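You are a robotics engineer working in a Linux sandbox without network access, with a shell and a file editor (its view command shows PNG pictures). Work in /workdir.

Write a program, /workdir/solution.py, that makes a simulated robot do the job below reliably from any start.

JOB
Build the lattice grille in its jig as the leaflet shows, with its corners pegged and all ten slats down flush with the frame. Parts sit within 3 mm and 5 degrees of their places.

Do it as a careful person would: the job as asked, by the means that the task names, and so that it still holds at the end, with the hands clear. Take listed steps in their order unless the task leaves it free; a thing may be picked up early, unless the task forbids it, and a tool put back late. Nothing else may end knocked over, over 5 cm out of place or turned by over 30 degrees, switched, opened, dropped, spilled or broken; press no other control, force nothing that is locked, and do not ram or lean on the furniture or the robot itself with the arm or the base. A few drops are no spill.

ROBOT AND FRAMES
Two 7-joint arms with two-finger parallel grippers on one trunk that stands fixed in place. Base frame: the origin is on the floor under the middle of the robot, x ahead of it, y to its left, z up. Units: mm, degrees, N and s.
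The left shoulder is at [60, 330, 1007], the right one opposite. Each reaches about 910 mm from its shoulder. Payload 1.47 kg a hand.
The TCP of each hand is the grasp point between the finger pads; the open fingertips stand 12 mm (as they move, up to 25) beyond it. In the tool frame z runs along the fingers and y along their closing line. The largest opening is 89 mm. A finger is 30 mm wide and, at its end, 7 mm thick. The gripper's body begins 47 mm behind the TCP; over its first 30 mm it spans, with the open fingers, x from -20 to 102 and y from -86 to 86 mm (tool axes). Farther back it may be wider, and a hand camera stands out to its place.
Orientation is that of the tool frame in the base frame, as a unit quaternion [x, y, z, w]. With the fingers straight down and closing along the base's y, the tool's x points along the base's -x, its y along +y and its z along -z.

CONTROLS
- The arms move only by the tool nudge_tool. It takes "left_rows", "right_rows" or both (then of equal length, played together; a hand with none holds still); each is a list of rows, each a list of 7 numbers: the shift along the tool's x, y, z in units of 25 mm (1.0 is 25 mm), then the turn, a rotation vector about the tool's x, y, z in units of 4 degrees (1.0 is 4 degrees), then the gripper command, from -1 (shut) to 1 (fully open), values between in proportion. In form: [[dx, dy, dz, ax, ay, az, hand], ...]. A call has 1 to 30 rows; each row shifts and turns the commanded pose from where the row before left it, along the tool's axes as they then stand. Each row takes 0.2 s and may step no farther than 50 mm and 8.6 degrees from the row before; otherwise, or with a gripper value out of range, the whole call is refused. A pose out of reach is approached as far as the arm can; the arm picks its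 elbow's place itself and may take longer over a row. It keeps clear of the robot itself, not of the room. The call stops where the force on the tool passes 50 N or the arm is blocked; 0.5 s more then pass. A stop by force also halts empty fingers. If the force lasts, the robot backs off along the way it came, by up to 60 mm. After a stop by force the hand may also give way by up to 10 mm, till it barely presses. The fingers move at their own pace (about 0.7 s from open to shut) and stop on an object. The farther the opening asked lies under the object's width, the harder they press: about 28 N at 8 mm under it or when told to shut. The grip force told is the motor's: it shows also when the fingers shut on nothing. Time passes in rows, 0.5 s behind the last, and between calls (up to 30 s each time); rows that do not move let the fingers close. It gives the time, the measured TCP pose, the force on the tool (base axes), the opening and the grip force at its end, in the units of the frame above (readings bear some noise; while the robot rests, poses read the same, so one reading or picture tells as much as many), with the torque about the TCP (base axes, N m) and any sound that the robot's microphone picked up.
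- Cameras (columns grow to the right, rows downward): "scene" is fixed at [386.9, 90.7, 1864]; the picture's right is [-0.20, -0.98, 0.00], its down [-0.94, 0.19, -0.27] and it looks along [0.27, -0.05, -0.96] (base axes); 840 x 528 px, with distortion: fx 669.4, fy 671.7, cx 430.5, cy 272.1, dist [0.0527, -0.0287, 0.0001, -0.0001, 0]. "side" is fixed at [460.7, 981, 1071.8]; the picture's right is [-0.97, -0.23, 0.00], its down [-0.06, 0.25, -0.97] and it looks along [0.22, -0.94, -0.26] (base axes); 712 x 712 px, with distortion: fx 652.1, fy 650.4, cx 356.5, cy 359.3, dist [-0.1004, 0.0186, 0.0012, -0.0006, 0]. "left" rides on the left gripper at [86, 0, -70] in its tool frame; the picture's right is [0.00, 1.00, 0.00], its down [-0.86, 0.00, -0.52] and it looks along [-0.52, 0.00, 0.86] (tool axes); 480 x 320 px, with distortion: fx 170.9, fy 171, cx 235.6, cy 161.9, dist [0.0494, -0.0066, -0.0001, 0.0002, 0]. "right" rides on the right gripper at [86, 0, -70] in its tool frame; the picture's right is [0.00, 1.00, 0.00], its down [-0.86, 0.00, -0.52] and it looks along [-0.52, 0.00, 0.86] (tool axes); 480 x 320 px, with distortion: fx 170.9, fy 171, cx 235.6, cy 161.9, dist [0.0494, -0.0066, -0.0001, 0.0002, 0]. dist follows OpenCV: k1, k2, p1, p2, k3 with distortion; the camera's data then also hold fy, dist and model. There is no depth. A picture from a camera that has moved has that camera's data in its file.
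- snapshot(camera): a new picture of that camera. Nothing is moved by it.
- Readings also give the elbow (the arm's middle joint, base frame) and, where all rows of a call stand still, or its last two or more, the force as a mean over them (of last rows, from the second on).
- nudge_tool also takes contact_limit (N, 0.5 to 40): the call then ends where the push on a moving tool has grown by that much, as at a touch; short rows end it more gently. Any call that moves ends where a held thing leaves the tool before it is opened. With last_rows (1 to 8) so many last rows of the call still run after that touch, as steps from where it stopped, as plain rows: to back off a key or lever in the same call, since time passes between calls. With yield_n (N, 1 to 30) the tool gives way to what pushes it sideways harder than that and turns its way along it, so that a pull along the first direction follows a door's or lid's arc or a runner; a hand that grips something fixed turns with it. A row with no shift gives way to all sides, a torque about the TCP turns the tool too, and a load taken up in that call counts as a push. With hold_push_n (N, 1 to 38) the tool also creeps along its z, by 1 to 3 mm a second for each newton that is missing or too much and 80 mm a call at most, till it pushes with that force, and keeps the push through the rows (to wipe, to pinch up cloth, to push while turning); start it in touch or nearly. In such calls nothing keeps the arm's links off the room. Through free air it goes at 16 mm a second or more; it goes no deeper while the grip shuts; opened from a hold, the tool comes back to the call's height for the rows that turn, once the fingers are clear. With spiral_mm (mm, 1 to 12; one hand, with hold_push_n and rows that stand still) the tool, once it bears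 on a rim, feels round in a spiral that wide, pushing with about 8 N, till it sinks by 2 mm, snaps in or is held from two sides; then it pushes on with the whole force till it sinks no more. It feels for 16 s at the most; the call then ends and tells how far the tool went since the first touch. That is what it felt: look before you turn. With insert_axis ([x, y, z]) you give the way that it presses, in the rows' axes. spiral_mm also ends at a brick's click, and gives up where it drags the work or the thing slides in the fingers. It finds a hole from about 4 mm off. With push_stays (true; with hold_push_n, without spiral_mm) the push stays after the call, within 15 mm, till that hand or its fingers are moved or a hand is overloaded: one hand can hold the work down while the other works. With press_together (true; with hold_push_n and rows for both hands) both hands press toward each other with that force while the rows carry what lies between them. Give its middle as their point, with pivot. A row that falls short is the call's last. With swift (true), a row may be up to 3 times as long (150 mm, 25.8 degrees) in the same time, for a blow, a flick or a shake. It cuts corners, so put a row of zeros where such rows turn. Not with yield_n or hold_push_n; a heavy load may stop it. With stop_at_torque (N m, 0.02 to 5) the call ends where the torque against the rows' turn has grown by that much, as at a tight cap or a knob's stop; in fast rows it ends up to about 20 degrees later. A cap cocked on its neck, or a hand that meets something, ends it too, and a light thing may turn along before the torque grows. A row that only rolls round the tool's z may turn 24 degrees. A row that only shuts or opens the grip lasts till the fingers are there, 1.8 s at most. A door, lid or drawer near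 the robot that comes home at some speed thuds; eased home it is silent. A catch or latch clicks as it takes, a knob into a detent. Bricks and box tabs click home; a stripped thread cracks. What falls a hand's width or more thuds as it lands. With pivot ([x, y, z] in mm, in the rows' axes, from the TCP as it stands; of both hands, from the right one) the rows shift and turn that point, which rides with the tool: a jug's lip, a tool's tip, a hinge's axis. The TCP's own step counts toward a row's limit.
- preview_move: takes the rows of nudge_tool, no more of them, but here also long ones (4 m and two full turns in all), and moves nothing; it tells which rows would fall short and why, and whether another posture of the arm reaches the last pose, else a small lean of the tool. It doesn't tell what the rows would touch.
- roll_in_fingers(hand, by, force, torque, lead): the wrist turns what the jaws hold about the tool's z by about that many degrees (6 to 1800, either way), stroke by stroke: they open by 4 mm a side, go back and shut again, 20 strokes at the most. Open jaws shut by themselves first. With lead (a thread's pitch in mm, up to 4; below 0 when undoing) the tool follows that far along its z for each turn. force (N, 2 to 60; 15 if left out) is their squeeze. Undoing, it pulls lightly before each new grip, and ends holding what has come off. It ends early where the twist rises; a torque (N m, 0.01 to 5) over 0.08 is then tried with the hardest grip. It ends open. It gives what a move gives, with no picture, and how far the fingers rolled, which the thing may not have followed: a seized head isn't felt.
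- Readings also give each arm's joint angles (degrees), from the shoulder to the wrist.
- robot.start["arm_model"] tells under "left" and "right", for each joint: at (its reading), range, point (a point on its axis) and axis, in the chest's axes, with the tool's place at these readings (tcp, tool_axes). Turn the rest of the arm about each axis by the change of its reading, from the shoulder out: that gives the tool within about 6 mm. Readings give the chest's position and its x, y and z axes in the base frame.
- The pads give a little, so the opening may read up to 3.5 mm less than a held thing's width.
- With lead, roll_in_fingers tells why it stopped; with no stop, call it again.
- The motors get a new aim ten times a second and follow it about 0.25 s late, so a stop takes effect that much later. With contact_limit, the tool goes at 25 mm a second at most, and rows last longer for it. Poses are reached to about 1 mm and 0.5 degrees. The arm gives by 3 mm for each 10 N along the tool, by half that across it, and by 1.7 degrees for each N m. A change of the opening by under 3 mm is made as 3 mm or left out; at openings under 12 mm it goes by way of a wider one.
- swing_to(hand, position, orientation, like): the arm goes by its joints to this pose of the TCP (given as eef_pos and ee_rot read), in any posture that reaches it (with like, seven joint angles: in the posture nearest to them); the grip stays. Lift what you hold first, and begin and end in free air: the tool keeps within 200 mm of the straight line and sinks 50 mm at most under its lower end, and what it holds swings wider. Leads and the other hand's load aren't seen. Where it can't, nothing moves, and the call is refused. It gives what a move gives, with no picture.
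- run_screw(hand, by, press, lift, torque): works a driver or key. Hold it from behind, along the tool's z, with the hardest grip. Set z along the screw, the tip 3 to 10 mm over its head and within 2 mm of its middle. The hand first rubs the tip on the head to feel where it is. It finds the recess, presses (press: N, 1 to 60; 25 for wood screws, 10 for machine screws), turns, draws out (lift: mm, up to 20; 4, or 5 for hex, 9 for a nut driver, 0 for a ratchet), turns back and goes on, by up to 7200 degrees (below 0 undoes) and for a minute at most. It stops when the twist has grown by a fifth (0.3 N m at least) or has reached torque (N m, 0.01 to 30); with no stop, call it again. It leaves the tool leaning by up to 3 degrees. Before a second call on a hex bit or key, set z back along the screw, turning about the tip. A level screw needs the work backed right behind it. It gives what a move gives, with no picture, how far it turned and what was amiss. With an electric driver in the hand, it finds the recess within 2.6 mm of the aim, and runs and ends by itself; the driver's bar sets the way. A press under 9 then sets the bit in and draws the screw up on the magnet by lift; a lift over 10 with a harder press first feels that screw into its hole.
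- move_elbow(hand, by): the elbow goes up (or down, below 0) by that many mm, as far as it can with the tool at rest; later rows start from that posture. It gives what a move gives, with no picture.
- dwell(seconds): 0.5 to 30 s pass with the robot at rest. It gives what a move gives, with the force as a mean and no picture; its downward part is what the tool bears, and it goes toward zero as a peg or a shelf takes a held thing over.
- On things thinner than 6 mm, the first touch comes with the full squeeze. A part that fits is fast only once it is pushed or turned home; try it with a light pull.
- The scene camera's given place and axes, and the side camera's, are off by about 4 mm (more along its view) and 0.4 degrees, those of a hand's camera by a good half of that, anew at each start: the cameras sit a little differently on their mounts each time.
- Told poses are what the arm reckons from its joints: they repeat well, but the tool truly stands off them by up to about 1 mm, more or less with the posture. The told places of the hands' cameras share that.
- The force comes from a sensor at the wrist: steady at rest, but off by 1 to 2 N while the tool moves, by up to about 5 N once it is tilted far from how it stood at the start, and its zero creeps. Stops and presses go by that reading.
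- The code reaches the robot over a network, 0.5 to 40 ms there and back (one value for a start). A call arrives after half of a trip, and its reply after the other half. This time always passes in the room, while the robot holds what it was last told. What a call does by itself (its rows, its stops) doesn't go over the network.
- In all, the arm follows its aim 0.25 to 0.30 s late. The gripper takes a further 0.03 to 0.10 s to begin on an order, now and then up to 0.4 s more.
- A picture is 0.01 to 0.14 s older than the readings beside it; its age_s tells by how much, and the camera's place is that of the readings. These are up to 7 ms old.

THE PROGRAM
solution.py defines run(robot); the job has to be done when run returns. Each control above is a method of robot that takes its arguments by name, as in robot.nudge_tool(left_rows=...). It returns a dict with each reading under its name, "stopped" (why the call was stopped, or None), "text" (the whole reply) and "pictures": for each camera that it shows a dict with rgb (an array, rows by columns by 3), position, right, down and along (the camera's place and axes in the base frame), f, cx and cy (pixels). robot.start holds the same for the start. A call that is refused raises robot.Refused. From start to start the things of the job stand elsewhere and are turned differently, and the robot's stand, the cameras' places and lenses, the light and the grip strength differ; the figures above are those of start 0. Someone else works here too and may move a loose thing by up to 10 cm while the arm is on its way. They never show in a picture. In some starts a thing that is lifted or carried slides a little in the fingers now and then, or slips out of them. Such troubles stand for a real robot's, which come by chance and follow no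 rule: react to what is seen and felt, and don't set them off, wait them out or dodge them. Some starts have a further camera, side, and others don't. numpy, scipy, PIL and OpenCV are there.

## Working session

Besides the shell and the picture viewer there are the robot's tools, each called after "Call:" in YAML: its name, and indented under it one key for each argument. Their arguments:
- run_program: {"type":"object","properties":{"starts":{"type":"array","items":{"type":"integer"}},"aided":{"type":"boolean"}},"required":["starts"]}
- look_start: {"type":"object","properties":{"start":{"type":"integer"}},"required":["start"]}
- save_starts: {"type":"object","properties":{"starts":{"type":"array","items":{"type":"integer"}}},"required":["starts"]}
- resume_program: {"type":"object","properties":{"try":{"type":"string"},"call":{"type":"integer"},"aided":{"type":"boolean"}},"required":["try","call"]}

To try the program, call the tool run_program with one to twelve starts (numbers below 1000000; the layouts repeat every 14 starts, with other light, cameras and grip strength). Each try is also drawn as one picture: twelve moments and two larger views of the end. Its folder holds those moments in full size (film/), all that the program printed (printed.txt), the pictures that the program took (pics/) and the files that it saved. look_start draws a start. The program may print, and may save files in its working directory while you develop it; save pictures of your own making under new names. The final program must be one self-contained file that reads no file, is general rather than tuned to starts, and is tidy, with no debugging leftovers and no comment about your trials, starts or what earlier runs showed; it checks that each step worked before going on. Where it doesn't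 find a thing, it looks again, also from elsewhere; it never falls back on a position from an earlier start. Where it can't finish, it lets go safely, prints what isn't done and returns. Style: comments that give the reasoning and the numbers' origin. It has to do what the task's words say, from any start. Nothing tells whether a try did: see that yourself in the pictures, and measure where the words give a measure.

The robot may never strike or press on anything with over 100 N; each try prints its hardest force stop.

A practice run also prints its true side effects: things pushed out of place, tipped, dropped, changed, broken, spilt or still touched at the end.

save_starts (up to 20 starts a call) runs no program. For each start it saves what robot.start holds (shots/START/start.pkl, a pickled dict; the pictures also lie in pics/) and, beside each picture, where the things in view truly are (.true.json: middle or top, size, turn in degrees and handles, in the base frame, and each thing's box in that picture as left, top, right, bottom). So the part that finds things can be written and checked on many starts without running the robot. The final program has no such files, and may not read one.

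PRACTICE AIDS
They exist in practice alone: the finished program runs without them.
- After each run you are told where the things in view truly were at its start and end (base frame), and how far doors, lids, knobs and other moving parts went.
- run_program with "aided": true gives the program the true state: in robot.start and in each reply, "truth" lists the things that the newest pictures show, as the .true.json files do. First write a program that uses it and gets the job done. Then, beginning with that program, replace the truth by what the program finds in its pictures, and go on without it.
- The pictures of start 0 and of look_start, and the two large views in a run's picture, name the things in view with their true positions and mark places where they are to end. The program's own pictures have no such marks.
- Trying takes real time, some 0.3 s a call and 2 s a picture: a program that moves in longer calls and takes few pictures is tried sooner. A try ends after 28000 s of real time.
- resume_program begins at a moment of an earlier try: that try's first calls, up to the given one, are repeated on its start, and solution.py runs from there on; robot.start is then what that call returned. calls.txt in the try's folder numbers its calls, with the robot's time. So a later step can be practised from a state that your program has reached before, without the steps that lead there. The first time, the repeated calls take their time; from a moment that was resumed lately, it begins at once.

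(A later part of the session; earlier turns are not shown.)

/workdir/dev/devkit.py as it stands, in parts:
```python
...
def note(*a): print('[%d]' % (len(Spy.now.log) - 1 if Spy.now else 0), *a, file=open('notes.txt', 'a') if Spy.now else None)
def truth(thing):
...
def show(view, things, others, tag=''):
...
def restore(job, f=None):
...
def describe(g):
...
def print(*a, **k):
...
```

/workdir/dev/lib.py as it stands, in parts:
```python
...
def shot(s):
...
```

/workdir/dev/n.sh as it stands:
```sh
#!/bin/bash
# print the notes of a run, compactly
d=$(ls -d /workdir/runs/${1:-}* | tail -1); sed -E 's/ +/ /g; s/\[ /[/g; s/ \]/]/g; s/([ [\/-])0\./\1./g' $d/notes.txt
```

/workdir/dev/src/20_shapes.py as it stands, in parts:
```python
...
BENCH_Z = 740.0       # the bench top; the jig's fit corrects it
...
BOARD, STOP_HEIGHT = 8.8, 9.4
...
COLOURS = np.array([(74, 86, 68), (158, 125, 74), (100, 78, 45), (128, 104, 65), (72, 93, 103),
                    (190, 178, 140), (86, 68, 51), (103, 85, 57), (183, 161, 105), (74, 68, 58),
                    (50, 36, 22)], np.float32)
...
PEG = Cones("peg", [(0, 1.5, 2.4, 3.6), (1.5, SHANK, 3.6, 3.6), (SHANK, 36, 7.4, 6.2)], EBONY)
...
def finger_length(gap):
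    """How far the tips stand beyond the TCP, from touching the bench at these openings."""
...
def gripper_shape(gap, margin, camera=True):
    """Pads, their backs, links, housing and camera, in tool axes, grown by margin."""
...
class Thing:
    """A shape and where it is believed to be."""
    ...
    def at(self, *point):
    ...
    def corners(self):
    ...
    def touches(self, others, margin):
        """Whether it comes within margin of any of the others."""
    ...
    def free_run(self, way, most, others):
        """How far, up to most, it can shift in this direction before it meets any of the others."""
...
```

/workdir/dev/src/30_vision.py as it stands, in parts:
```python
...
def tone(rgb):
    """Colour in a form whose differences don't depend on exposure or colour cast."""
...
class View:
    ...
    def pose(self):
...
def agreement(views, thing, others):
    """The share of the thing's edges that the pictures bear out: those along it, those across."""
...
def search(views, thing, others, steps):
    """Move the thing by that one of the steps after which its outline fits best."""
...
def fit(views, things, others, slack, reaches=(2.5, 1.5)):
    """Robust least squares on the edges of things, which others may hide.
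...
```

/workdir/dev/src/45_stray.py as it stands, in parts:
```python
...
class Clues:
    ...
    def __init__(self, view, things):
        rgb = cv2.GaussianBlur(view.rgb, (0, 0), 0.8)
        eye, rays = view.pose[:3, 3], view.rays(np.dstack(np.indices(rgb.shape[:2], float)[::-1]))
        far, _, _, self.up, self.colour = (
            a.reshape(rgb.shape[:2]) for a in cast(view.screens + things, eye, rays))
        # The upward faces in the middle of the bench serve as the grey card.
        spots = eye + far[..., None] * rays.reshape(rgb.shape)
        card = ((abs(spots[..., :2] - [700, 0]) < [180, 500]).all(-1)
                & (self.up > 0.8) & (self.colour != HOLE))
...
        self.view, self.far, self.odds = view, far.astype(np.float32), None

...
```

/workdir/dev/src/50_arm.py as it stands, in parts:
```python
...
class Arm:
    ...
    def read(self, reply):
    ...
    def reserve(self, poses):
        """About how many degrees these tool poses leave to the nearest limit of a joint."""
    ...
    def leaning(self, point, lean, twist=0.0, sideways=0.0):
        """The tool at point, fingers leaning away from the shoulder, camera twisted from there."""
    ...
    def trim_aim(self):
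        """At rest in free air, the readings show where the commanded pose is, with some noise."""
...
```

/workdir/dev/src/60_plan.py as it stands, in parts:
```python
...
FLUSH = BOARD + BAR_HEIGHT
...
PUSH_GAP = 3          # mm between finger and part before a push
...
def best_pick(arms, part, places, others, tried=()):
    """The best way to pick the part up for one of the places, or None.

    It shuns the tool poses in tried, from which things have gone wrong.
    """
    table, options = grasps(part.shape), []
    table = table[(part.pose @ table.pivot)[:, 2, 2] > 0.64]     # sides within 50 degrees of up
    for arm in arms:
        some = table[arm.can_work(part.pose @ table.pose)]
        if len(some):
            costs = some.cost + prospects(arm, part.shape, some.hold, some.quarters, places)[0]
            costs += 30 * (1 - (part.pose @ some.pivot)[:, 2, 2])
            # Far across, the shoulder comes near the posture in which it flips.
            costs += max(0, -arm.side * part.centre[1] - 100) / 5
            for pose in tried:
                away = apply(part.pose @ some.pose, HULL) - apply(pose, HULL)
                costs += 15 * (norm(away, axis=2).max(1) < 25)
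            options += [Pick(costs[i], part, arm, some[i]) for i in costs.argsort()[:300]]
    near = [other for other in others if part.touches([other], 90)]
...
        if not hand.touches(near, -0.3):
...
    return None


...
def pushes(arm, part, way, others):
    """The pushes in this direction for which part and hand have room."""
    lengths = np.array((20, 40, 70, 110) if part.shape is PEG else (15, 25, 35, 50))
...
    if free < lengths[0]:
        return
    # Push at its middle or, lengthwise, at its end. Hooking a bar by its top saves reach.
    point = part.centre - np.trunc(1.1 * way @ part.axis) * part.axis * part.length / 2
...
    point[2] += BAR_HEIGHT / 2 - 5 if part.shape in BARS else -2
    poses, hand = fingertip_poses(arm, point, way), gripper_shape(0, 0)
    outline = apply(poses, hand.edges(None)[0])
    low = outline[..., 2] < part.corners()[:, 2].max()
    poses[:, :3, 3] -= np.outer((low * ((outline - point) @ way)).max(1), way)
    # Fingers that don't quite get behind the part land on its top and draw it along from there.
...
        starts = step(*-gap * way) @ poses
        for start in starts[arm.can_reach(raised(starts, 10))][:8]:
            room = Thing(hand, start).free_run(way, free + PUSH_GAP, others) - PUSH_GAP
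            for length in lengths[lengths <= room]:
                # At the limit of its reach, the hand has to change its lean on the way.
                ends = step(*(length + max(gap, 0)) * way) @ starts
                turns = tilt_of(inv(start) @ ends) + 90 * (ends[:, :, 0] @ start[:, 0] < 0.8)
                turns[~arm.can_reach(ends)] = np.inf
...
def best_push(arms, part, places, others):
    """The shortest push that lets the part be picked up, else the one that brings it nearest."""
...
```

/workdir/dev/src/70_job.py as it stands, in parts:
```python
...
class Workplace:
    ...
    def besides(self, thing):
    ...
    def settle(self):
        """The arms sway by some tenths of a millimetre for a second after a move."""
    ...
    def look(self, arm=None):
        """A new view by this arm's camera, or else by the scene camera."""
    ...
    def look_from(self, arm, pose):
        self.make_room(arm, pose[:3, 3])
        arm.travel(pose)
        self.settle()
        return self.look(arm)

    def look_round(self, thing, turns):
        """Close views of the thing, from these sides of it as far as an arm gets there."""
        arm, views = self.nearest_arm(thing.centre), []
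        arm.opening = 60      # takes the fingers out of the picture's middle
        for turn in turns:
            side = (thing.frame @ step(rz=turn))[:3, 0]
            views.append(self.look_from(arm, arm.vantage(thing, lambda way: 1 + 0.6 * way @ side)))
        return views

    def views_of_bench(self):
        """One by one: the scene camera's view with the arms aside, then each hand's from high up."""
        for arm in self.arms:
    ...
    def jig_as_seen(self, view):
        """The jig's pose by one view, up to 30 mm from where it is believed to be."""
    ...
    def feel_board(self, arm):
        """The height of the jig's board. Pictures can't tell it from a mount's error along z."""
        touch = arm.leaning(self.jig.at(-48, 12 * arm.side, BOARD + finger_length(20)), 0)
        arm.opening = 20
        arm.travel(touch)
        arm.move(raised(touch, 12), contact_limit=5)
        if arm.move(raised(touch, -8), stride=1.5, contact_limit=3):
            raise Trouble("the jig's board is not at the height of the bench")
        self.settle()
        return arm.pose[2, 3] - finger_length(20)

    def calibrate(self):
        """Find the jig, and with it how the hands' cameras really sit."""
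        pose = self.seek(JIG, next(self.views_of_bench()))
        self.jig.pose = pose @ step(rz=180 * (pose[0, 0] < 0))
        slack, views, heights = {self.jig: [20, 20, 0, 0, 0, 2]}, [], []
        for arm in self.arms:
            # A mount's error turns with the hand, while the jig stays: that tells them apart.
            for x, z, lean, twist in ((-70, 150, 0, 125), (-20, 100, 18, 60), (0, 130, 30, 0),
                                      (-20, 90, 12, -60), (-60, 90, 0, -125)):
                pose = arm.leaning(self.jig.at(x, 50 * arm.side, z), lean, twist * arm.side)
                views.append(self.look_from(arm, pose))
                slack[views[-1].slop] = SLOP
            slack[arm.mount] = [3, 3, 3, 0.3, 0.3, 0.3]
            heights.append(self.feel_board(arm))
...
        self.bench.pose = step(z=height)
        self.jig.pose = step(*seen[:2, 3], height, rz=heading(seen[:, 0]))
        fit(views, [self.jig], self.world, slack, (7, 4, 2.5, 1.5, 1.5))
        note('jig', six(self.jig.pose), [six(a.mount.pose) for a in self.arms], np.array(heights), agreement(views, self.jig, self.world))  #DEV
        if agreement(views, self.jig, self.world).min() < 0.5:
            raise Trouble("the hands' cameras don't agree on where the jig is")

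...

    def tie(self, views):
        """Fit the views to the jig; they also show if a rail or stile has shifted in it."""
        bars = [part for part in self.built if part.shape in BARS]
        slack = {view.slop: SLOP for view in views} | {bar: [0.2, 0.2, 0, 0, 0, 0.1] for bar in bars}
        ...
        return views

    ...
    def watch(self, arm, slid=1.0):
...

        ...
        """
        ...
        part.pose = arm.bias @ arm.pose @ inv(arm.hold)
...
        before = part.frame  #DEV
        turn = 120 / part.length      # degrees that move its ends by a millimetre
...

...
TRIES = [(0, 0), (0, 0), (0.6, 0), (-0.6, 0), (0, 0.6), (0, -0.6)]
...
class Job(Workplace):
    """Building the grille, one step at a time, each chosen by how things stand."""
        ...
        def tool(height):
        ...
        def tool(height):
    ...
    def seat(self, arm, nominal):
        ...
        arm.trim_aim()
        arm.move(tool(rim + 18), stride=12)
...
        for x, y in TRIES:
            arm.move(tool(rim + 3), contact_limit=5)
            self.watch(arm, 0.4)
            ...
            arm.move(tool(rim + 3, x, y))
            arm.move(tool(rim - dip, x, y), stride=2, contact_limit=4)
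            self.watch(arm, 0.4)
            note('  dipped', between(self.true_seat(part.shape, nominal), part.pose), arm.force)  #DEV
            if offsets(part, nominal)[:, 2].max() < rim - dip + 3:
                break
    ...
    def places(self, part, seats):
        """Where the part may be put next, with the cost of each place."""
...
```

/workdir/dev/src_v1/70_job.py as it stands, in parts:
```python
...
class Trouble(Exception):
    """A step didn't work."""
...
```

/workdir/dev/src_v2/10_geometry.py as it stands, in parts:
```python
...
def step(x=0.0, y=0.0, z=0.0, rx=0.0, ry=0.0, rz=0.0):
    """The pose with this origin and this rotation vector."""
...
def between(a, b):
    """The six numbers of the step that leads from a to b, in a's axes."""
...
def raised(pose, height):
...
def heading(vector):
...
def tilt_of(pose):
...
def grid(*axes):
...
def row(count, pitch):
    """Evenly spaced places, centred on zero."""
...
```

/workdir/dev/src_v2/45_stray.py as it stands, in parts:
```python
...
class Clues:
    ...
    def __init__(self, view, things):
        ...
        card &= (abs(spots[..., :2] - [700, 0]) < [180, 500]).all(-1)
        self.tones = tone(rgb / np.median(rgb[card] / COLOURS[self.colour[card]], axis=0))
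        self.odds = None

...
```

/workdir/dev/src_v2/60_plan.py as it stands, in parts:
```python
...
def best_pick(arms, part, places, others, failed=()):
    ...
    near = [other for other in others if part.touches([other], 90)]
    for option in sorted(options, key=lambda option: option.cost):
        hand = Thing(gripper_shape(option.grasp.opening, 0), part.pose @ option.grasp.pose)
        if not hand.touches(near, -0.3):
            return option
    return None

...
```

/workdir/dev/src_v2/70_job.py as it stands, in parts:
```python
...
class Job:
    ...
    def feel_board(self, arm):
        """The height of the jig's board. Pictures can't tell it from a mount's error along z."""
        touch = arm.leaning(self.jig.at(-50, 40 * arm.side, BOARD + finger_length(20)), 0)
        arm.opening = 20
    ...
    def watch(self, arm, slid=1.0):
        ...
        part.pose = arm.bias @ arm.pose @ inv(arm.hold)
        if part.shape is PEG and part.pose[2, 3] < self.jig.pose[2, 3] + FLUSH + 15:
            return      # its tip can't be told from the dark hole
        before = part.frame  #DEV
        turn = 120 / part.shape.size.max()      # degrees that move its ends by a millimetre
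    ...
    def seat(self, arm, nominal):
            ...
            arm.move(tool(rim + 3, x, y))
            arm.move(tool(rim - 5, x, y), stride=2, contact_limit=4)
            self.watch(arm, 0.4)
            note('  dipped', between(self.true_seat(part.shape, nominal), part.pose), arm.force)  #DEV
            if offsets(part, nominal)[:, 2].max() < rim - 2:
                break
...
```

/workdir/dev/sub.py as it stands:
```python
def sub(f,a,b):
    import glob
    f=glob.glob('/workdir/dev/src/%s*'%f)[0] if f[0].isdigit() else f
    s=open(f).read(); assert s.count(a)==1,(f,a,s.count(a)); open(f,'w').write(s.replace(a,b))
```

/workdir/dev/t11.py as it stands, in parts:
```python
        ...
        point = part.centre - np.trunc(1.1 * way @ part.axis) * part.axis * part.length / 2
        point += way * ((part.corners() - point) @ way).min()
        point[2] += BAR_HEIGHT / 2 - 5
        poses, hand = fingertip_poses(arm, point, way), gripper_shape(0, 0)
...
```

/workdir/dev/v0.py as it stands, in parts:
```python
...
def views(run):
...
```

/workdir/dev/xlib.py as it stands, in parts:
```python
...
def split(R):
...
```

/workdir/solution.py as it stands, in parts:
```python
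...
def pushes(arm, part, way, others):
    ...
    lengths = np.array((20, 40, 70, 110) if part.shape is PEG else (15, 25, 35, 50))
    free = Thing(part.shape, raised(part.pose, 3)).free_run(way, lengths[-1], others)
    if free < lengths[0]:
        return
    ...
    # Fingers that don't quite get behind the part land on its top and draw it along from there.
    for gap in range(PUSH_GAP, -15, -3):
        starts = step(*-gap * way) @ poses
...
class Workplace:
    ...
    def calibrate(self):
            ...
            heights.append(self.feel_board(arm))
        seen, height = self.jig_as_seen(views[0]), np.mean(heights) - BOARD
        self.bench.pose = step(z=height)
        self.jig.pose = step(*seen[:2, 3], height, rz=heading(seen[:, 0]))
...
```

View /workdir/dev/out/a.png

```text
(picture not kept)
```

```bash
cd /workdir/dev && cat > /tmp/e.py <<'E'
import sys; sys.path.insert(0,'/workdir/dev')
from sub import sub
sub('70','self.jig.at(-50, 40 * arm.side, BOARD + finger_length(20)), 0)','self.jig.at(-48, 12 * arm.side, BOARD + finger_length(20)), 0)')
sub('70','''        seen, height = self.jig_as_seen(views[0]), np.mean(heights) - BOARD
''','''        # A touch that is much higher than the other has met something else.
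        height = np.mean([z for z in heights if z < min(heights) + 2.5]) - BOARD
        seen = self.jig_as_seen(views[0])
''')
sub('45','''        self.tones = tone(rgb / np.median(rgb[card] / COLOURS[self.colour[card]], axis=0))
''','''        light = np.median(rgb[card] / COLOURS[self.colour[card]], axis=0) if card.any() else 1
        self.tones = tone(rgb / light)
''')
s=open('/workdir/dev/src/70_job.py').read()
a=s.index('        self.settle()\n        arm.trim_aim()\n        view, shifts'); b=s.index('    def tie(self')
s=s[:a]+'''        self.settle()
        arm.trim_aim()
        if part.shape is PEG and tilt_of(part.pose) > 1:
            return      # it has fallen, and one view adds nothing to the three that found it
        view, shifts = self.look(arm), np.arange(-spread, spread + 1, 1.5)
        before = part.frame  #DEV
        turning = part.shape is not PEG
        search([view], part, self.world, grid(shifts, shifts, [0], [0], [0], row(7, 0.6 * turning)))
        fit([view], [part], self.world, {part: [3, 3, 0.6, 0, 0, 2 * turning]}, (3, 1.5, 1.5))
        note('sight', part.shape.name, between(before, part.frame), show(view, [part], self.world), agreement([view], part, self.world), truth(part))  #DEV
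        if agreement([view], part, self.world).max() < 0.5:
            raise Trouble("is not where it was", part)

'''+s[b:]
open('/workdir/dev/src/70_job.py','w').write(s)
sub('70','''        if part.shape is PEG and part.pose[2, 3] < self.jig.pose[2, 3] + FLUSH + 15:
            return      # its tip can't be told from the dark hole
''','''        low = part.pose[2, 3] < self.jig.pose[2, 3] + FLUSH + 15
        if part.shape is PEG and (low or arm.grasp.quarters):
            return      # its shank can't be told from the dark hole, nor from the fingers
''')
sub('70','''        for x, y in TRIES:
''','''        dip = 14 if part.shape is PEG else 5      # a peg that misses gives way unseen, at first
        for x, y in TRIES:
''')
sub('70','tool(rim - 5, x, y)','tool(rim - dip, x, y)')
sub('70','.max() < rim - 2:','.max() < rim - dip + 3:')
sub('60','''    for option in sorted(options, key=lambda option: option.cost):
        hand = Thing(gripper_shape(option.grasp.opening, 0), part.pose @ option.grasp.pose)
        if not hand.touches(near, -0.3):
            return option
''','''    # The fingers need a millimetre to spare on each side; in a tight spot they open less.
    for less, option in itertools.product((0, 6), sorted(options, key=lambda option: option.cost)):
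        grasp = option.grasp.copy()
        grasp.opening -= less
        hand = Thing(gripper_shape(grasp.opening + 3, 0), part.pose @ grasp.pose)
        if not hand.touches(near, -0.3):
            return option._replace(grasp=grasp)
''')
sub('60','''    free = Thing(part.shape, raised(part.pose, 3)).free_run(way, lengths[-1], others)
''','''    # It starts a little up and ahead, clear of what it rests on or leans against.
    started = Thing(part.shape, step(*4 * way) @ raised(part.pose, 3))
    free = started.free_run(way, lengths[-1] - 4, others) + 4
''')
sub('60','''    point += way * ((part.corners() - point) @ way).min()
''','''    back = ((part.corners() - point) @ way).min()
    point += back * way
''')
sub('60','for gap in range(PUSH_GAP, -15, -3):','for gap in np.arange(PUSH_GAP, back - 12, -3):')
E
python /tmp/e.py; sed -i 's/^  print(part.centre,part.axis.*/  t0=time.process_time(); k=best_pick(job.arms,part,job.places(part,[job.holes[-1]]),others); t1=time.process_time(); p=best_push(job.arms,part,job.places(part,[job.holes[-1]]),others); print(part.centre,k and (describe(k.grasp),k.grasp.opening),p and p.shift,t1-t0,time.process_time()-t1)/' q.py; cat > q.py <<'E'
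from lib import *
import time
exec(open('devkit.py').read())
class R: start=shot(0)[0]
for a in Job(R).arms: print([a.reserve(a.leaning(np.array([x,20+12*a.side,766]),0)).round(1) for x in (677,687,700)])
for f in ('024_start4/cp289','024_start4/cp355','024_start9/cp856','024_start9/cp578','022_start2/cp245'):
  job=Job(R); restore(job,f'/workdir/runs/{f}.pkl'); part=[p for p in job.world if p in job.strays and p.shape is PEG and tilt_of(p.pose)>30][0]; others=job.besides(part)
  t0=time.process_time(); k=best_pick(job.arms,part,job.places(part,[job.holes[-1]]),others); t1=time.process_time(); p=None if k else best_push(job.arms,part,job.places(part,[job.holes[-1]]),others); print(part.centre,k and (describe(k.grasp),k.grasp.opening),p and p.shift,round(t1-t0),round(time.process_time()-t1),flush=True)
E
timeout 500 python q.py
```

```text
[np.float64(17.8), np.float64(13.3), np.float64(7.4)]
[np.float64(8.7), np.float64(4.3), np.float64(-1.4)]
[684.01 -72.76 754.99] ('q3 s-0 t-0 p15 r-7 d8', np.float64(21.8)) None 1 0
[683.47 -74.09 755.44] ('q3 s0 t-0 p20 r-14 d5', np.float64(21.8)) None 1 0
[596.25 -99.5  750.28] None [ 2.13 19.89  0.  ] 0 2
[591.55 -52.84 747.48] None [ 0.04 20.    0.  ] 0 3
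[ 902.57 -110.06  744.94] None [-30.86 -62.83   0.  ] 0 3
```

```bash
cd /workdir/dev && cat > /tmp/e.py <<'E'
import sys; sys.path.insert(0,'/workdir/dev')
from sub import sub
sub('70','self.jig.at(-48, 12 * arm.side, BOARD','self.jig.at(-50, 25 * arm.side, BOARD')
sub('70','''            heights.append(self.feel_board(arm))
''','''            seen = self.jig_as_seen(views[0])
            self.jig.pose = step(*seen[:2, 3], BENCH_Z, rz=heading(seen[:, 0]))
            heights.append(self.feel_board(arm))
''')
sub('70','''        seen = self.jig_as_seen(views[0])
        self.bench.pose = step(z=height)
        self.jig.pose = step(*seen[:2, 3], height, rz=heading(seen[:, 0]))
''','''        self.bench.pose, self.jig.pose = step(z=height), raised(self.jig.pose, height - BENCH_Z)
''')
E
python /tmp/e.py; python build.py "DROP={'rail':.6,'stile':.7,'maple':.3,'walnut':1,'peg':.3}" SEED=5
```

```text
1980 lines
```

Call:
run_program:
  starts: [10,11,12]
  aided: true

```text
start 10: the program ran to its end; ended at 8406 s after 4756 calls; force stops 1, the hardest at 105 N; side effects: none; picture: runs/025_start10/film.png
truly, at the start (base frame, mm): long frame rail middle [726.0, 207.0, 754.0], turned 0.0 degrees; short frame stile middle [797.0, -272.0, 754.0], turned -91.0 degrees; long frame rail middle [747.0, 262.0, 754.0], turned 0.0 degrees; short frame stile middle [855.0, -257.0, 754.0], turned -81.0 degrees; maple slat middle [550.0, -286.0, 758.0], turned -82.0 degrees; maple slat middle [588.0, -281.0, 758.0], turned -82.0 degrees; maple slat middle [626.0, -276.0, 758.0], turned -82.0 degrees; maple slat middle [663.0, -271.0, 758.0], turned -82.0 degrees; maple slat middle [701.0, -265.0, 758.0], turned -82.0 degrees; maple slat middle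 [739.0, -260.0, 758.0], turned -82.0 degrees; walnut slat middle [699.0, 466.0, 758.0], turned -9.0 degrees; walnut slat middle [693.0, 429.0, 758.0], turned -9.0 degrees; walnut slat middle [687.0, 391.0, 758.0], turned -9.0 degrees; walnut slat middle [681.0, 354.0, 758.0], turned -9.0 degrees; corner peg middle [566.0, 21.0, 761.0], turned -87.0 degrees; corner peg middle [568.0, -25.0, 761.0], turned -87.0 degrees
truly, at the end (base frame, mm): long frame rail middle [643.0, 20.0, 763.0], turned 90.0 degrees; short frame stile middle [734.0, 145.0, 763.0], turned 180.0 degrees; long frame rail middle [827.0, 20.0, 763.0], turned 90.0 degrees; short frame stile middle [735.0, -105.0, 763.0], turned 0.0 degrees; maple slat middle [663.0, 115.0, 787.0], turned 0.0 degrees; maple slat middle [764.0, 44.0, 774.0], turned 0.0 degrees; maple slat middle [721.0, -34.0, 769.0], turned 7.0 degrees; maple slat middle [742.0, -5.0, 768.0], turned 11.0 degrees; maple slat middle [728.0, 18.0, 768.0], turned 7.0 degrees; maple slat middle [728.0, 71.0, 768.0], turned -11.0 degrees; walnut slat middle [740.0, 34.0, 779.0], turned -89.0 degrees; walnut slat middle [729.0, 29.0, 787.0], turned -89.0 degrees; walnut slat middle [569.0, 325.0, 744.0], turned -33.0 degrees; walnut slat middle [678.0, 363.0, 758.0], turned -11.0 degrees; corner peg middle [643.0, 145.0, 771.0], turned 169.0 degrees; corner peg middle [643.0, -105.0, 771.0], turned -177.0 degrees

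start 11: the program ran to its end; ended at 2420 s after 1283 calls; force stops 0; side effects: none; picture: runs/025_start11/film.png
truly, at the start (base frame, mm): long frame rail middle [717.0, 221.0, 754.0], turned -6.0 degrees; short frame stile middle [806.0, -259.0, 754.0], turned -90.0 degrees; long frame rail middle [737.0, 285.0, 754.0], turned 0.0 degrees; short frame stile middle [867.0, -298.0, 754.0], turned -96.0 degrees; maple slat middle [563.0, -252.0, 758.0], turned -94.0 degrees; maple slat middle [601.0, -255.0, 758.0], turned -94.0 degrees; maple slat middle [639.0, -257.0, 758.0], turned -94.0 degrees; maple slat middle [677.0, -260.0, 758.0], turned -94.0 degrees; maple slat middle [715.0, -263.0, 758.0], turned -94.0 degrees; maple slat middle [753.0, -265.0, 758.0], turned -94.0 degrees; walnut slat middle [723.0, 453.0, 758.0], turned -9.0 degrees; walnut slat middle [718.0, 416.0, 758.0], turned -9.0 degrees; walnut slat middle [712.0, 378.0, 758.0], turned -9.0 degrees; walnut slat middle [706.0, 341.0, 758.0], turned -9.0 degrees; corner peg middle [551.0, 150.0, 761.0], turned -90.0 degrees; corner peg middle [551.0, 104.0, 761.0], turned -90.0 degrees
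truly, at the end (base frame, mm): long frame rail middle [643.0, 20.0, 763.0], turned -90.0 degrees; short frame stile middle [734.0, 145.0, 763.0], turned -180.0 degrees; long frame rail middle [827.0, 19.0, 763.0], turned 90.0 degrees; short frame stile middle [734.0, -106.0, 763.0], turned 0.0 degrees; maple slat middle [735.0, -64.0, 765.0], turned 180.0 degrees; maple slat middle [735.0, -30.0, 765.0], turned 180.0 degrees; maple slat middle [735.0, 3.0, 765.0], turned 0.0 degrees; maple slat middle [734.0, 37.0, 765.0], turned 180.0 degrees; maple slat middle [734.0, 70.0, 765.0], turned 180.0 degrees; maple slat middle [734.0, 103.0, 765.0], turned 180.0 degrees; walnut slat middle [684.0, 20.0, 765.0], turned 90.0 degrees; walnut slat middle [718.0, 20.0, 765.0], turned -90.0 degrees; walnut slat middle [751.0, 20.0, 765.0], turned -90.0 degrees; walnut slat middle [784.0, 19.0, 765.0], turned -90.0 degrees; corner peg middle [839.0, 240.0, 747.0], turned -25.0 degrees; corner peg middle [643.0, -105.0, 771.0], turned -124.0 degrees
The grille is built: frame pegged, all ten slats flush.

start 12: the program ran to its end; ended at 1810 s after 1035 calls; force stops 0; side effects: none; picture: runs/025_start12/film.png
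truly, at the start (base frame, mm): long frame rail middle [660.0, 229.0, 754.0], turned 2.0 degrees; short frame stile middle [796.0, -278.0, 754.0], turned -90.0 degrees; long frame rail middle [708.0, 291.0, 754.0], turned 2.0 degrees; short frame stile middle [899.0, -290.0, 754.0], turned -70.0 degrees; maple slat middle [558.0, -268.0, 758.0], turned -86.0 degrees; maple slat middle [596.0, -266.0, 758.0], turned -86.0 degrees; maple slat middle [634.0, -263.0, 758.0], turned -86.0 degrees; maple slat middle [672.0, -261.0, 758.0], turned -86.0 degrees; maple slat middle [710.0, -259.0, 758.0], turned -86.0 degrees; maple slat middle [748.0, -256.0, 758.0], turned -86.0 degrees; walnut slat middle [743.0, 481.0, 758.0], turned -18.0 degrees; walnut slat middle [731.0, 445.0, 758.0], turned -18.0 degrees; walnut slat middle [720.0, 409.0, 758.0], turned -18.0 degrees; walnut slat middle [708.0, 373.0, 758.0], turned -18.0 degrees; corner peg middle [563.0, 0.0, 761.0], turned -91.0 degrees; corner peg middle [562.0, -46.0, 761.0], turned -91.0 degrees
truly, at the end (base frame, mm): long frame rail middle [643.0, 19.0, 763.0], turned -90.0 degrees; short frame stile middle [734.0, 145.0, 763.0], turned -180.0 degrees; long frame rail middle [826.0, 20.0, 763.0], turned 90.0 degrees; short frame stile middle [735.0, -105.0, 763.0], turned 0.0 degrees; maple slat middle [735.0, -64.0, 765.0], turned -180.0 degrees; maple slat middle [735.0, -30.0, 765.0], turned 0.0 degrees; maple slat middle [735.0, 3.0, 765.0], turned 0.0 degrees; maple slat middle [735.0, 36.0, 765.0], turned -180.0 degrees; maple slat middle [734.0, 70.0, 765.0], turned -180.0 degrees; maple slat middle [734.0, 103.0, 765.0], turned -180.0 degrees; walnut slat middle [684.0, 20.0, 765.0], turned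 90.0 degrees; walnut slat middle [718.0, 20.0, 765.0], turned -90.0 degrees; walnut slat middle [751.0, 20.0, 765.0], turned -90.0 degrees; walnut slat middle [785.0, 20.0, 765.0], turned -90.0 degrees; corner peg middle [643.0, 145.0, 771.0], turned -178.0 degrees; corner peg middle [644.0, -106.0, 771.0], turned -178.0 degrees
The grille is built: frame pegged, all ten slats flush.
```

```bash
cd /workdir/dev && cat > z.sh <<'E'
#!/bin/bash
# a run in one paragraph
/workdir/dev/n.sh $1 | python3 -c "
import sys,re
out=[]; last=0
for l in sys.stdin:
    m=re.match(r'\[(\d+)\] ?(.*)',l)
    if not m: out.append(l.strip()); continue
    n,t=m.groups(); w=t.split()
    if t.startswith('=='):
        if int(w[-1])!=last: last=int(w[-1]); out.append('|%d'%last)
    elif t.startswith('pick'):
        if w[2]!='q0': out.append('pick:'+w[1][0]+w[2])
    elif t.startswith('TEST'): out.append('DROP')
    elif 'held thing left' in t: out.append('SLIP')
    elif t.startswith('TROUBLE'):
        if 'slipped' not in t: out.append('[%s]%s;'%(n,t[11:]))
    elif t.startswith('locate'):
        c=re.search(r'\[(.*?)\]',t).group(1).split(); out.append('loc%s(%s t%s)'%('' if 'True' in t else 'FAIL',','.join('%.0f'%float(x) for x in c),re.search(r'tilt (\d+)',t).group(1)))
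    elif t.startswith(('hand','push','press','SHORT','THUD')): out.append(w[0]+('[%s]'%n if w[0] in ('SHORT','press') else ''))
    elif t.startswith('STOP') and 'touch' not in t: out.append('[%s]%s'%(n,t[:90]))
    elif t.startswith(('GAVE','review','Trace','cpu')): out.append('[%s]%s'%(n,t[:70]))
print(' '.join(out))"
E
chmod +x z.sh; for s in 10 11 12; do echo == $s; ./z.sh 025_start$s; done
```

```text
== 10
DROP loc(722,119,774 t5) |1 DROP loc(694,125,764 t69) pick:lq1 hand |2 |3 |4 |5 |6 |7 |8 [441] maple slat doesn't go into its seat; loc(736,15,788 t1) [529] maple slat doesn't go into its seat; loc(737,19,788 t0) [618] maple slat doesn't go into its seat; SHORT[628] locFAIL(738,23,788 t1) loc(738,22,788 t0) [717] maple slat doesn't go into its seat; loc(770,23,778 t12) [806] maple slat doesn't go into its seat; DROP loc(734,103,776 t8) [894] maple slat doesn't go into its seat; SHORT[903] loc(736,19,788 t0) [983] maple slat doesn't go into its seat; loc(774,19,779 t13) [1069] maple slat doesn't go into its seat; loc(739,21,788 t0) [1162] maple slat doesn't go into its seat; loc(743,2,767 t90) pick:lq1 hand [1269] maple slat doesn't go into its seat; [1274]GAVE UP ON ONE the next maple slat keeps going wrong |9 SLIP loc(726,-213,758 t89) pick:rq1 hand [1382] maple slat doesn't go into its seat; locFAIL(767,3,774 t64) locFAIL(768,2,773 t90) loc(769,3,771 t89) pick:lq1 [1425] maple slat has something in the fingers' way; locFAIL(768,1,774 t88) locFAIL(768,2,772 t89) locFAIL(770,2,777 t147) locFAIL(768,2,773 t92) locFAIL(767,0,775 t145) loc(768,3,770 t89) pick:lq1 [1502] maple slat has something in the fingers' way; loc(768,-4,771 t93) pick:lq1 [1524] maple slat has something in the fingers' way; loc(768,-4,770 t93) pick:lq1 [1549] maple slat has something in the fingers'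 way; loc(768,-4,771 t93) pick:lq1 hand SHORT[1596] [1657] maple slat doesn't go into its seat; loc(749,38,768 t90) pick:lq1 [1682] maple slat has something in the fingers' way; loc(750,41,768 t89) pick:lq1 [1702] maple slat has something in the fingers' way; loc(750,41,768 t89) pick:rq1 [1725] maple slat has something in the fingers' way; loc(751,48,768 t90) pick:lq1 [1748] maple slat has something in the fingers' way; SHORT[1750] loc(750,47,768 t90) pick:rq1 [1773] maple slat has something in the fingers' way; SHORT[1776] loc(750,48,768 t90) pick:lq1 [1794] maple slat has something in the fingers' way; [1794]GAVE UP ON ONE the next maple slat keeps going wrong |10 SHORT[1837] SHORT[1839] SHORT[1844] SHORT[1849] SHORT[1851] SHORT[1856] SHORT[1861] SHORT[1863] SHORT[1868] SHORT[1873] [1877] maple slat doesn't go into its seat; loc(744,46,767 t91) pick:lq1 [1903] maple slat has something in the fingers' way; loc(744,46,767 t90) pick:lq1 [1924] maple slat has something in the fingers' way; loc(772,9,771 t91) pick:rq1 [1947] maple slat has something in the fingers' way; loc(772,9,771 t91) pick:rq1 [1970] maple slat has something in the fingers' way; loc(772,9,771 t91) pick:lq1 hand [2002] maple slat can't be made out in the fingers; loc(744,48,767 t90) pick:rq1 hand [2106] maple slat doesn't go into its seat; DROP loc(716,-19,768 t90) pick:rq1 [2131] maple slat has something in the fingers' way; loc(716,-19,768 t90) pick:lq1 hand SHORT[2175] [2229] maple slat doesn't go into its seat; loc(675,-6,774 t88) pick:lq1 hand [2334] maple slat doesn't go into its seat; loc(734,-4,780 t90) pick:lq1 hand [2378]GAVE UP ON ONE the next maple slat keeps going wrong |12 SHORT[2403] SHORT[2428] SHORT[2433] [2459] maple slat doesn't go into its seat; loc(752,46,769 t89) push loc(729,33,793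 t93) push loc(751,47,768 t89) push locFAIL(750,33,796 t91) loc(748,-8,768 t93) pick:lq1 [2566] maple slat is not where it was; loc(751,52,768 t90) pick:lq1 hand DROP loc(750,-14,768 t90) pick:rq1 hand SHORT[2639] [2643] maple slat can't be reached by the other hand; loc(668,197,743 t90) pick:lq1 hand [2764] maple slat is not in its seat; loc(718,43,769 t90) push loc(718,43,768 t90) push locFAIL(718,42,769 t84) loc(708,10,776 t70) pick:rq1 [2842] maple slat is not between the fingers as it should be; loc(718,45,769 t90) pick:lq1 [2863] maple slat has something in the fingers' way; loc(719,44,768 t90) [2876]GAVE UP ON ONE the next maple slat keeps going wrong |14 [2947] maple slat doesn't go into its seat; locFAIL(714,-1,785 t72) loc(661,35,785 t91) pick:lq1 hand [3059] maple slat doesn't go into its seat; loc(778,61,771 t84) pick:lq1 hand DROP loc(673,53,795 t88) pick:lq1 hand [3191] maple slat doesn't go into its seat; locFAIL(736,19,762 t165) locFAIL(717,17,760 t162) locFAIL(725,22,759 t18) locFAIL(743,2,756 t3) locFAIL(741,4,754 t3) locFAIL(728,19,771 t64) locFAIL(639,-215,741 t174) locFAIL(729,14,759 t27) locFAIL(730,1,775 t169) locFAIL(648,-333,741 t172) [3307]aple slat is lost and nowhere in sight; [3307]GAVE UP ON ONE a maple slat is lost and nowhere in sight |15 press[3392] press[3405] press[3418] [3431] maple slat doesn't go down in its seat; loc(730,-0,776 t10) [3447]aple slat lies where no hand can get at it; [3447]GAVE UP ON ONE a maple slat lies where no hand can get at it |17 DROP loc(639,262,744 t92) pick:lq1 hand SHORT[3502] [3507]STOP row 1 (right hand): the force on the tool passed its limit at 105 N (the readings are SHORT[3517] SHORT[3527] SHORT[3537] SHORT[3547] SHORT[3557] [3561] walnut slat doesn't go into its seat; SHORT[3569] loc(715,25,802 t2) SLIP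 SLIP loc(705,21,795 t90) pick:lq1 hand SHORT[3643] SHORT[3653] SHORT[3663] SHORT[3673] SHORT[3683] SHORT[3693] [3697] walnut slat doesn't go into its seat; loc(717,14,802 t4) SHORT[3741] SHORT[3751] SHORT[3761] SHORT[3771] SHORT[3781] SHORT[3791] [3795] walnut slat doesn't go into its seat; loc(705,46,799 t5) SHORT[3838] SHORT[3844] SHORT[3849] SHORT[3855] SHORT[3860] SHORT[3866] SHORT[3871] SHORT[3877] SHORT[3882] SHORT[3892] [3896] walnut slat doesn't go into its seat; locFAIL(715,20,796 t172) loc(715,20,796 t8) SHORT[3947] SHORT[3957] SHORT[3973] SHORT[3978] SHORT[3984] SHORT[3989] SHORT[3991] SHORT[3996] SHORT[4001] SHORT[4003] [4006] walnut slat doesn't go into its seat; SHORT[4009] loc(732,35,785 t127) [4025]alnut slat lies where no hand can get at it; [4025]GAVE UP ON ONE a walnut slat lies where no hand can get at it |19 DROP loc(657,296,744 t90) pick:lq1 hand SHORT[4087] [4109] walnut slat can't be made out in the fingers; SHORT[4119] locFAIL(708,21,792 t6) loc(709,21,790 t2) SLIP SLIP [4152]review: lost walnut slat [687.55 391.34 758.12] locFAIL(748,25,781 t164) locFAIL(728,28,788 t82) locFAIL(746,7,772 t166) locFAIL(743,34,774 t25) loc(728,28,786 t87) [4205]review: lost walnut slat [728.36 28.01 786.46] loc(687,390,757 t0) locFAIL(745,35,773 t11) locFAIL(745,35,771 t16) locFAIL(749,66,776 t17) loc(748,35,772 t4) DROP loc(713,260,744 t90) push loc(685,280,743 t89) push loc(670,258,743 t89) push loc(678,270,743 t90) push loc(637,300,744 t90) push loc(597,328,744 t89) push loc(569,348,744 t88) push loc(565,343,744 t89) push [4437]GAVE UP ON ONE the next walnut slat keeps going wrong |21 SLIP loc(577,334,744 t89) push loc(563,314,744 t89) push loc(571,326,743 t89) push loc(562,313,743 t89) push loc(570,325,744 t89) push loc(562,312,743 t90) push loc(570,324,743 t89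) push loc(562,312,743 t90) push loc(570,324,743 t89) push loc(562,312,743 t90) push loc(570,324,744 t90) push loc(562,312,743 t90) push loc(570,324,743 t89) push loc(561,312,743 t89) push loc(569,324,743 t89) [4756]GAVE UP ON ONE the next walnut slat keeps going wrong |23 [4756]Traceback (most recent call last): File "solution.py", line 1844, in build self.advance() ~~~~~~~~~~~~^^ File "solution.py", line 1823, in advance self.fetch(shape, seats) ~~~~~~~~~~^^^^^^^^^^^^^^ File "solution.py", line 1808, in fetch part = min(parts, key=lambda part: part.centre[0]) ValueError: min() iterable argument is empty  [4756]cpu 1251 time 8406.5
== 11
|1 |2 DROP loc(741,116,785 t5) |3 push loc(861,-298,754 t1) SHORT[208] DROP loc(781,-285,752 t89) push loc(781,-285,752 t89) push loc(794,-287,751 t89) pick:rq1 [273] stile is not where it was; loc(801,-386,752 t90) pick:rq1 hand |4 |5 DROP loc(797,106,754 t85) pick:lq3 [411] peg has to be laid down and taken anew; loc(717,4,753 t78) pick:lq1 hand |6 DROP loc(741,118,756 t91) push loc(733,117,755 t84) pick:lq3 [530] peg is not between the fingers as it should be; loc(747,113,755 t79) pick:lq3 [551] peg has to be laid down and taken anew; loc(708,22,754 t78) pick:lq1 hand |7 DROP locFAIL(604,-121,745 t172) locFAIL(846,-75,755 t160) locFAIL(626,152,761 t43) locFAIL(1117,-545,737 t98) locFAIL(1106,-543,776 t41) locFAIL(465,528,763 t85) locFAIL(471,604,760 t109) locFAIL(478,547,742 t136) locFAIL(461,604,741 t41) locFAIL(498,747,768 t117) [774]eg is lost and nowhere in sight; [774]GAVE UP ON ONE a peg is lost and nowhere in sight |8 |9 |10 |11 |12 DROP loc(626,-214,766 t0) |13 DROP loc(720,-71,776 t11) |14 DROP loc(699,165,786 t19) |15 DROP loc(717,151,789 t1) press[1131] |16 DROP locFAIL(742,16,789 t178) loc(742,16,789 t1) |17 DROP loc(724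,271,752 t1) [1283]cpu 290 time 2419.8
== 12
DROP loc(705,311,753 t90) pick:lq1 hand |1 DROP loc(716,204,755 t0) |2 DROP loc(840,-268,754 t91) pick:rq1 hand |3 push loc(876,-300,755 t1) DROP loc(828,-240,755 t1) |4 |5 |6 |7 |8 DROP loc(736,-210,766 t1) |9 |10 |11 |12 |13 DROP loc(554,-251,758 t91) pick:rq1 hand |14 DROP locFAIL(682,16,751 t122) loc(735,392,783 t1) |15 DROP loc(722,95,790 t1) |16 DROP loc(731,280,753 t2) |17 DROP locFAIL(781,21,755 t56) loc(726,303,753 t2) [1035]cpu 208 time 1810.5
```

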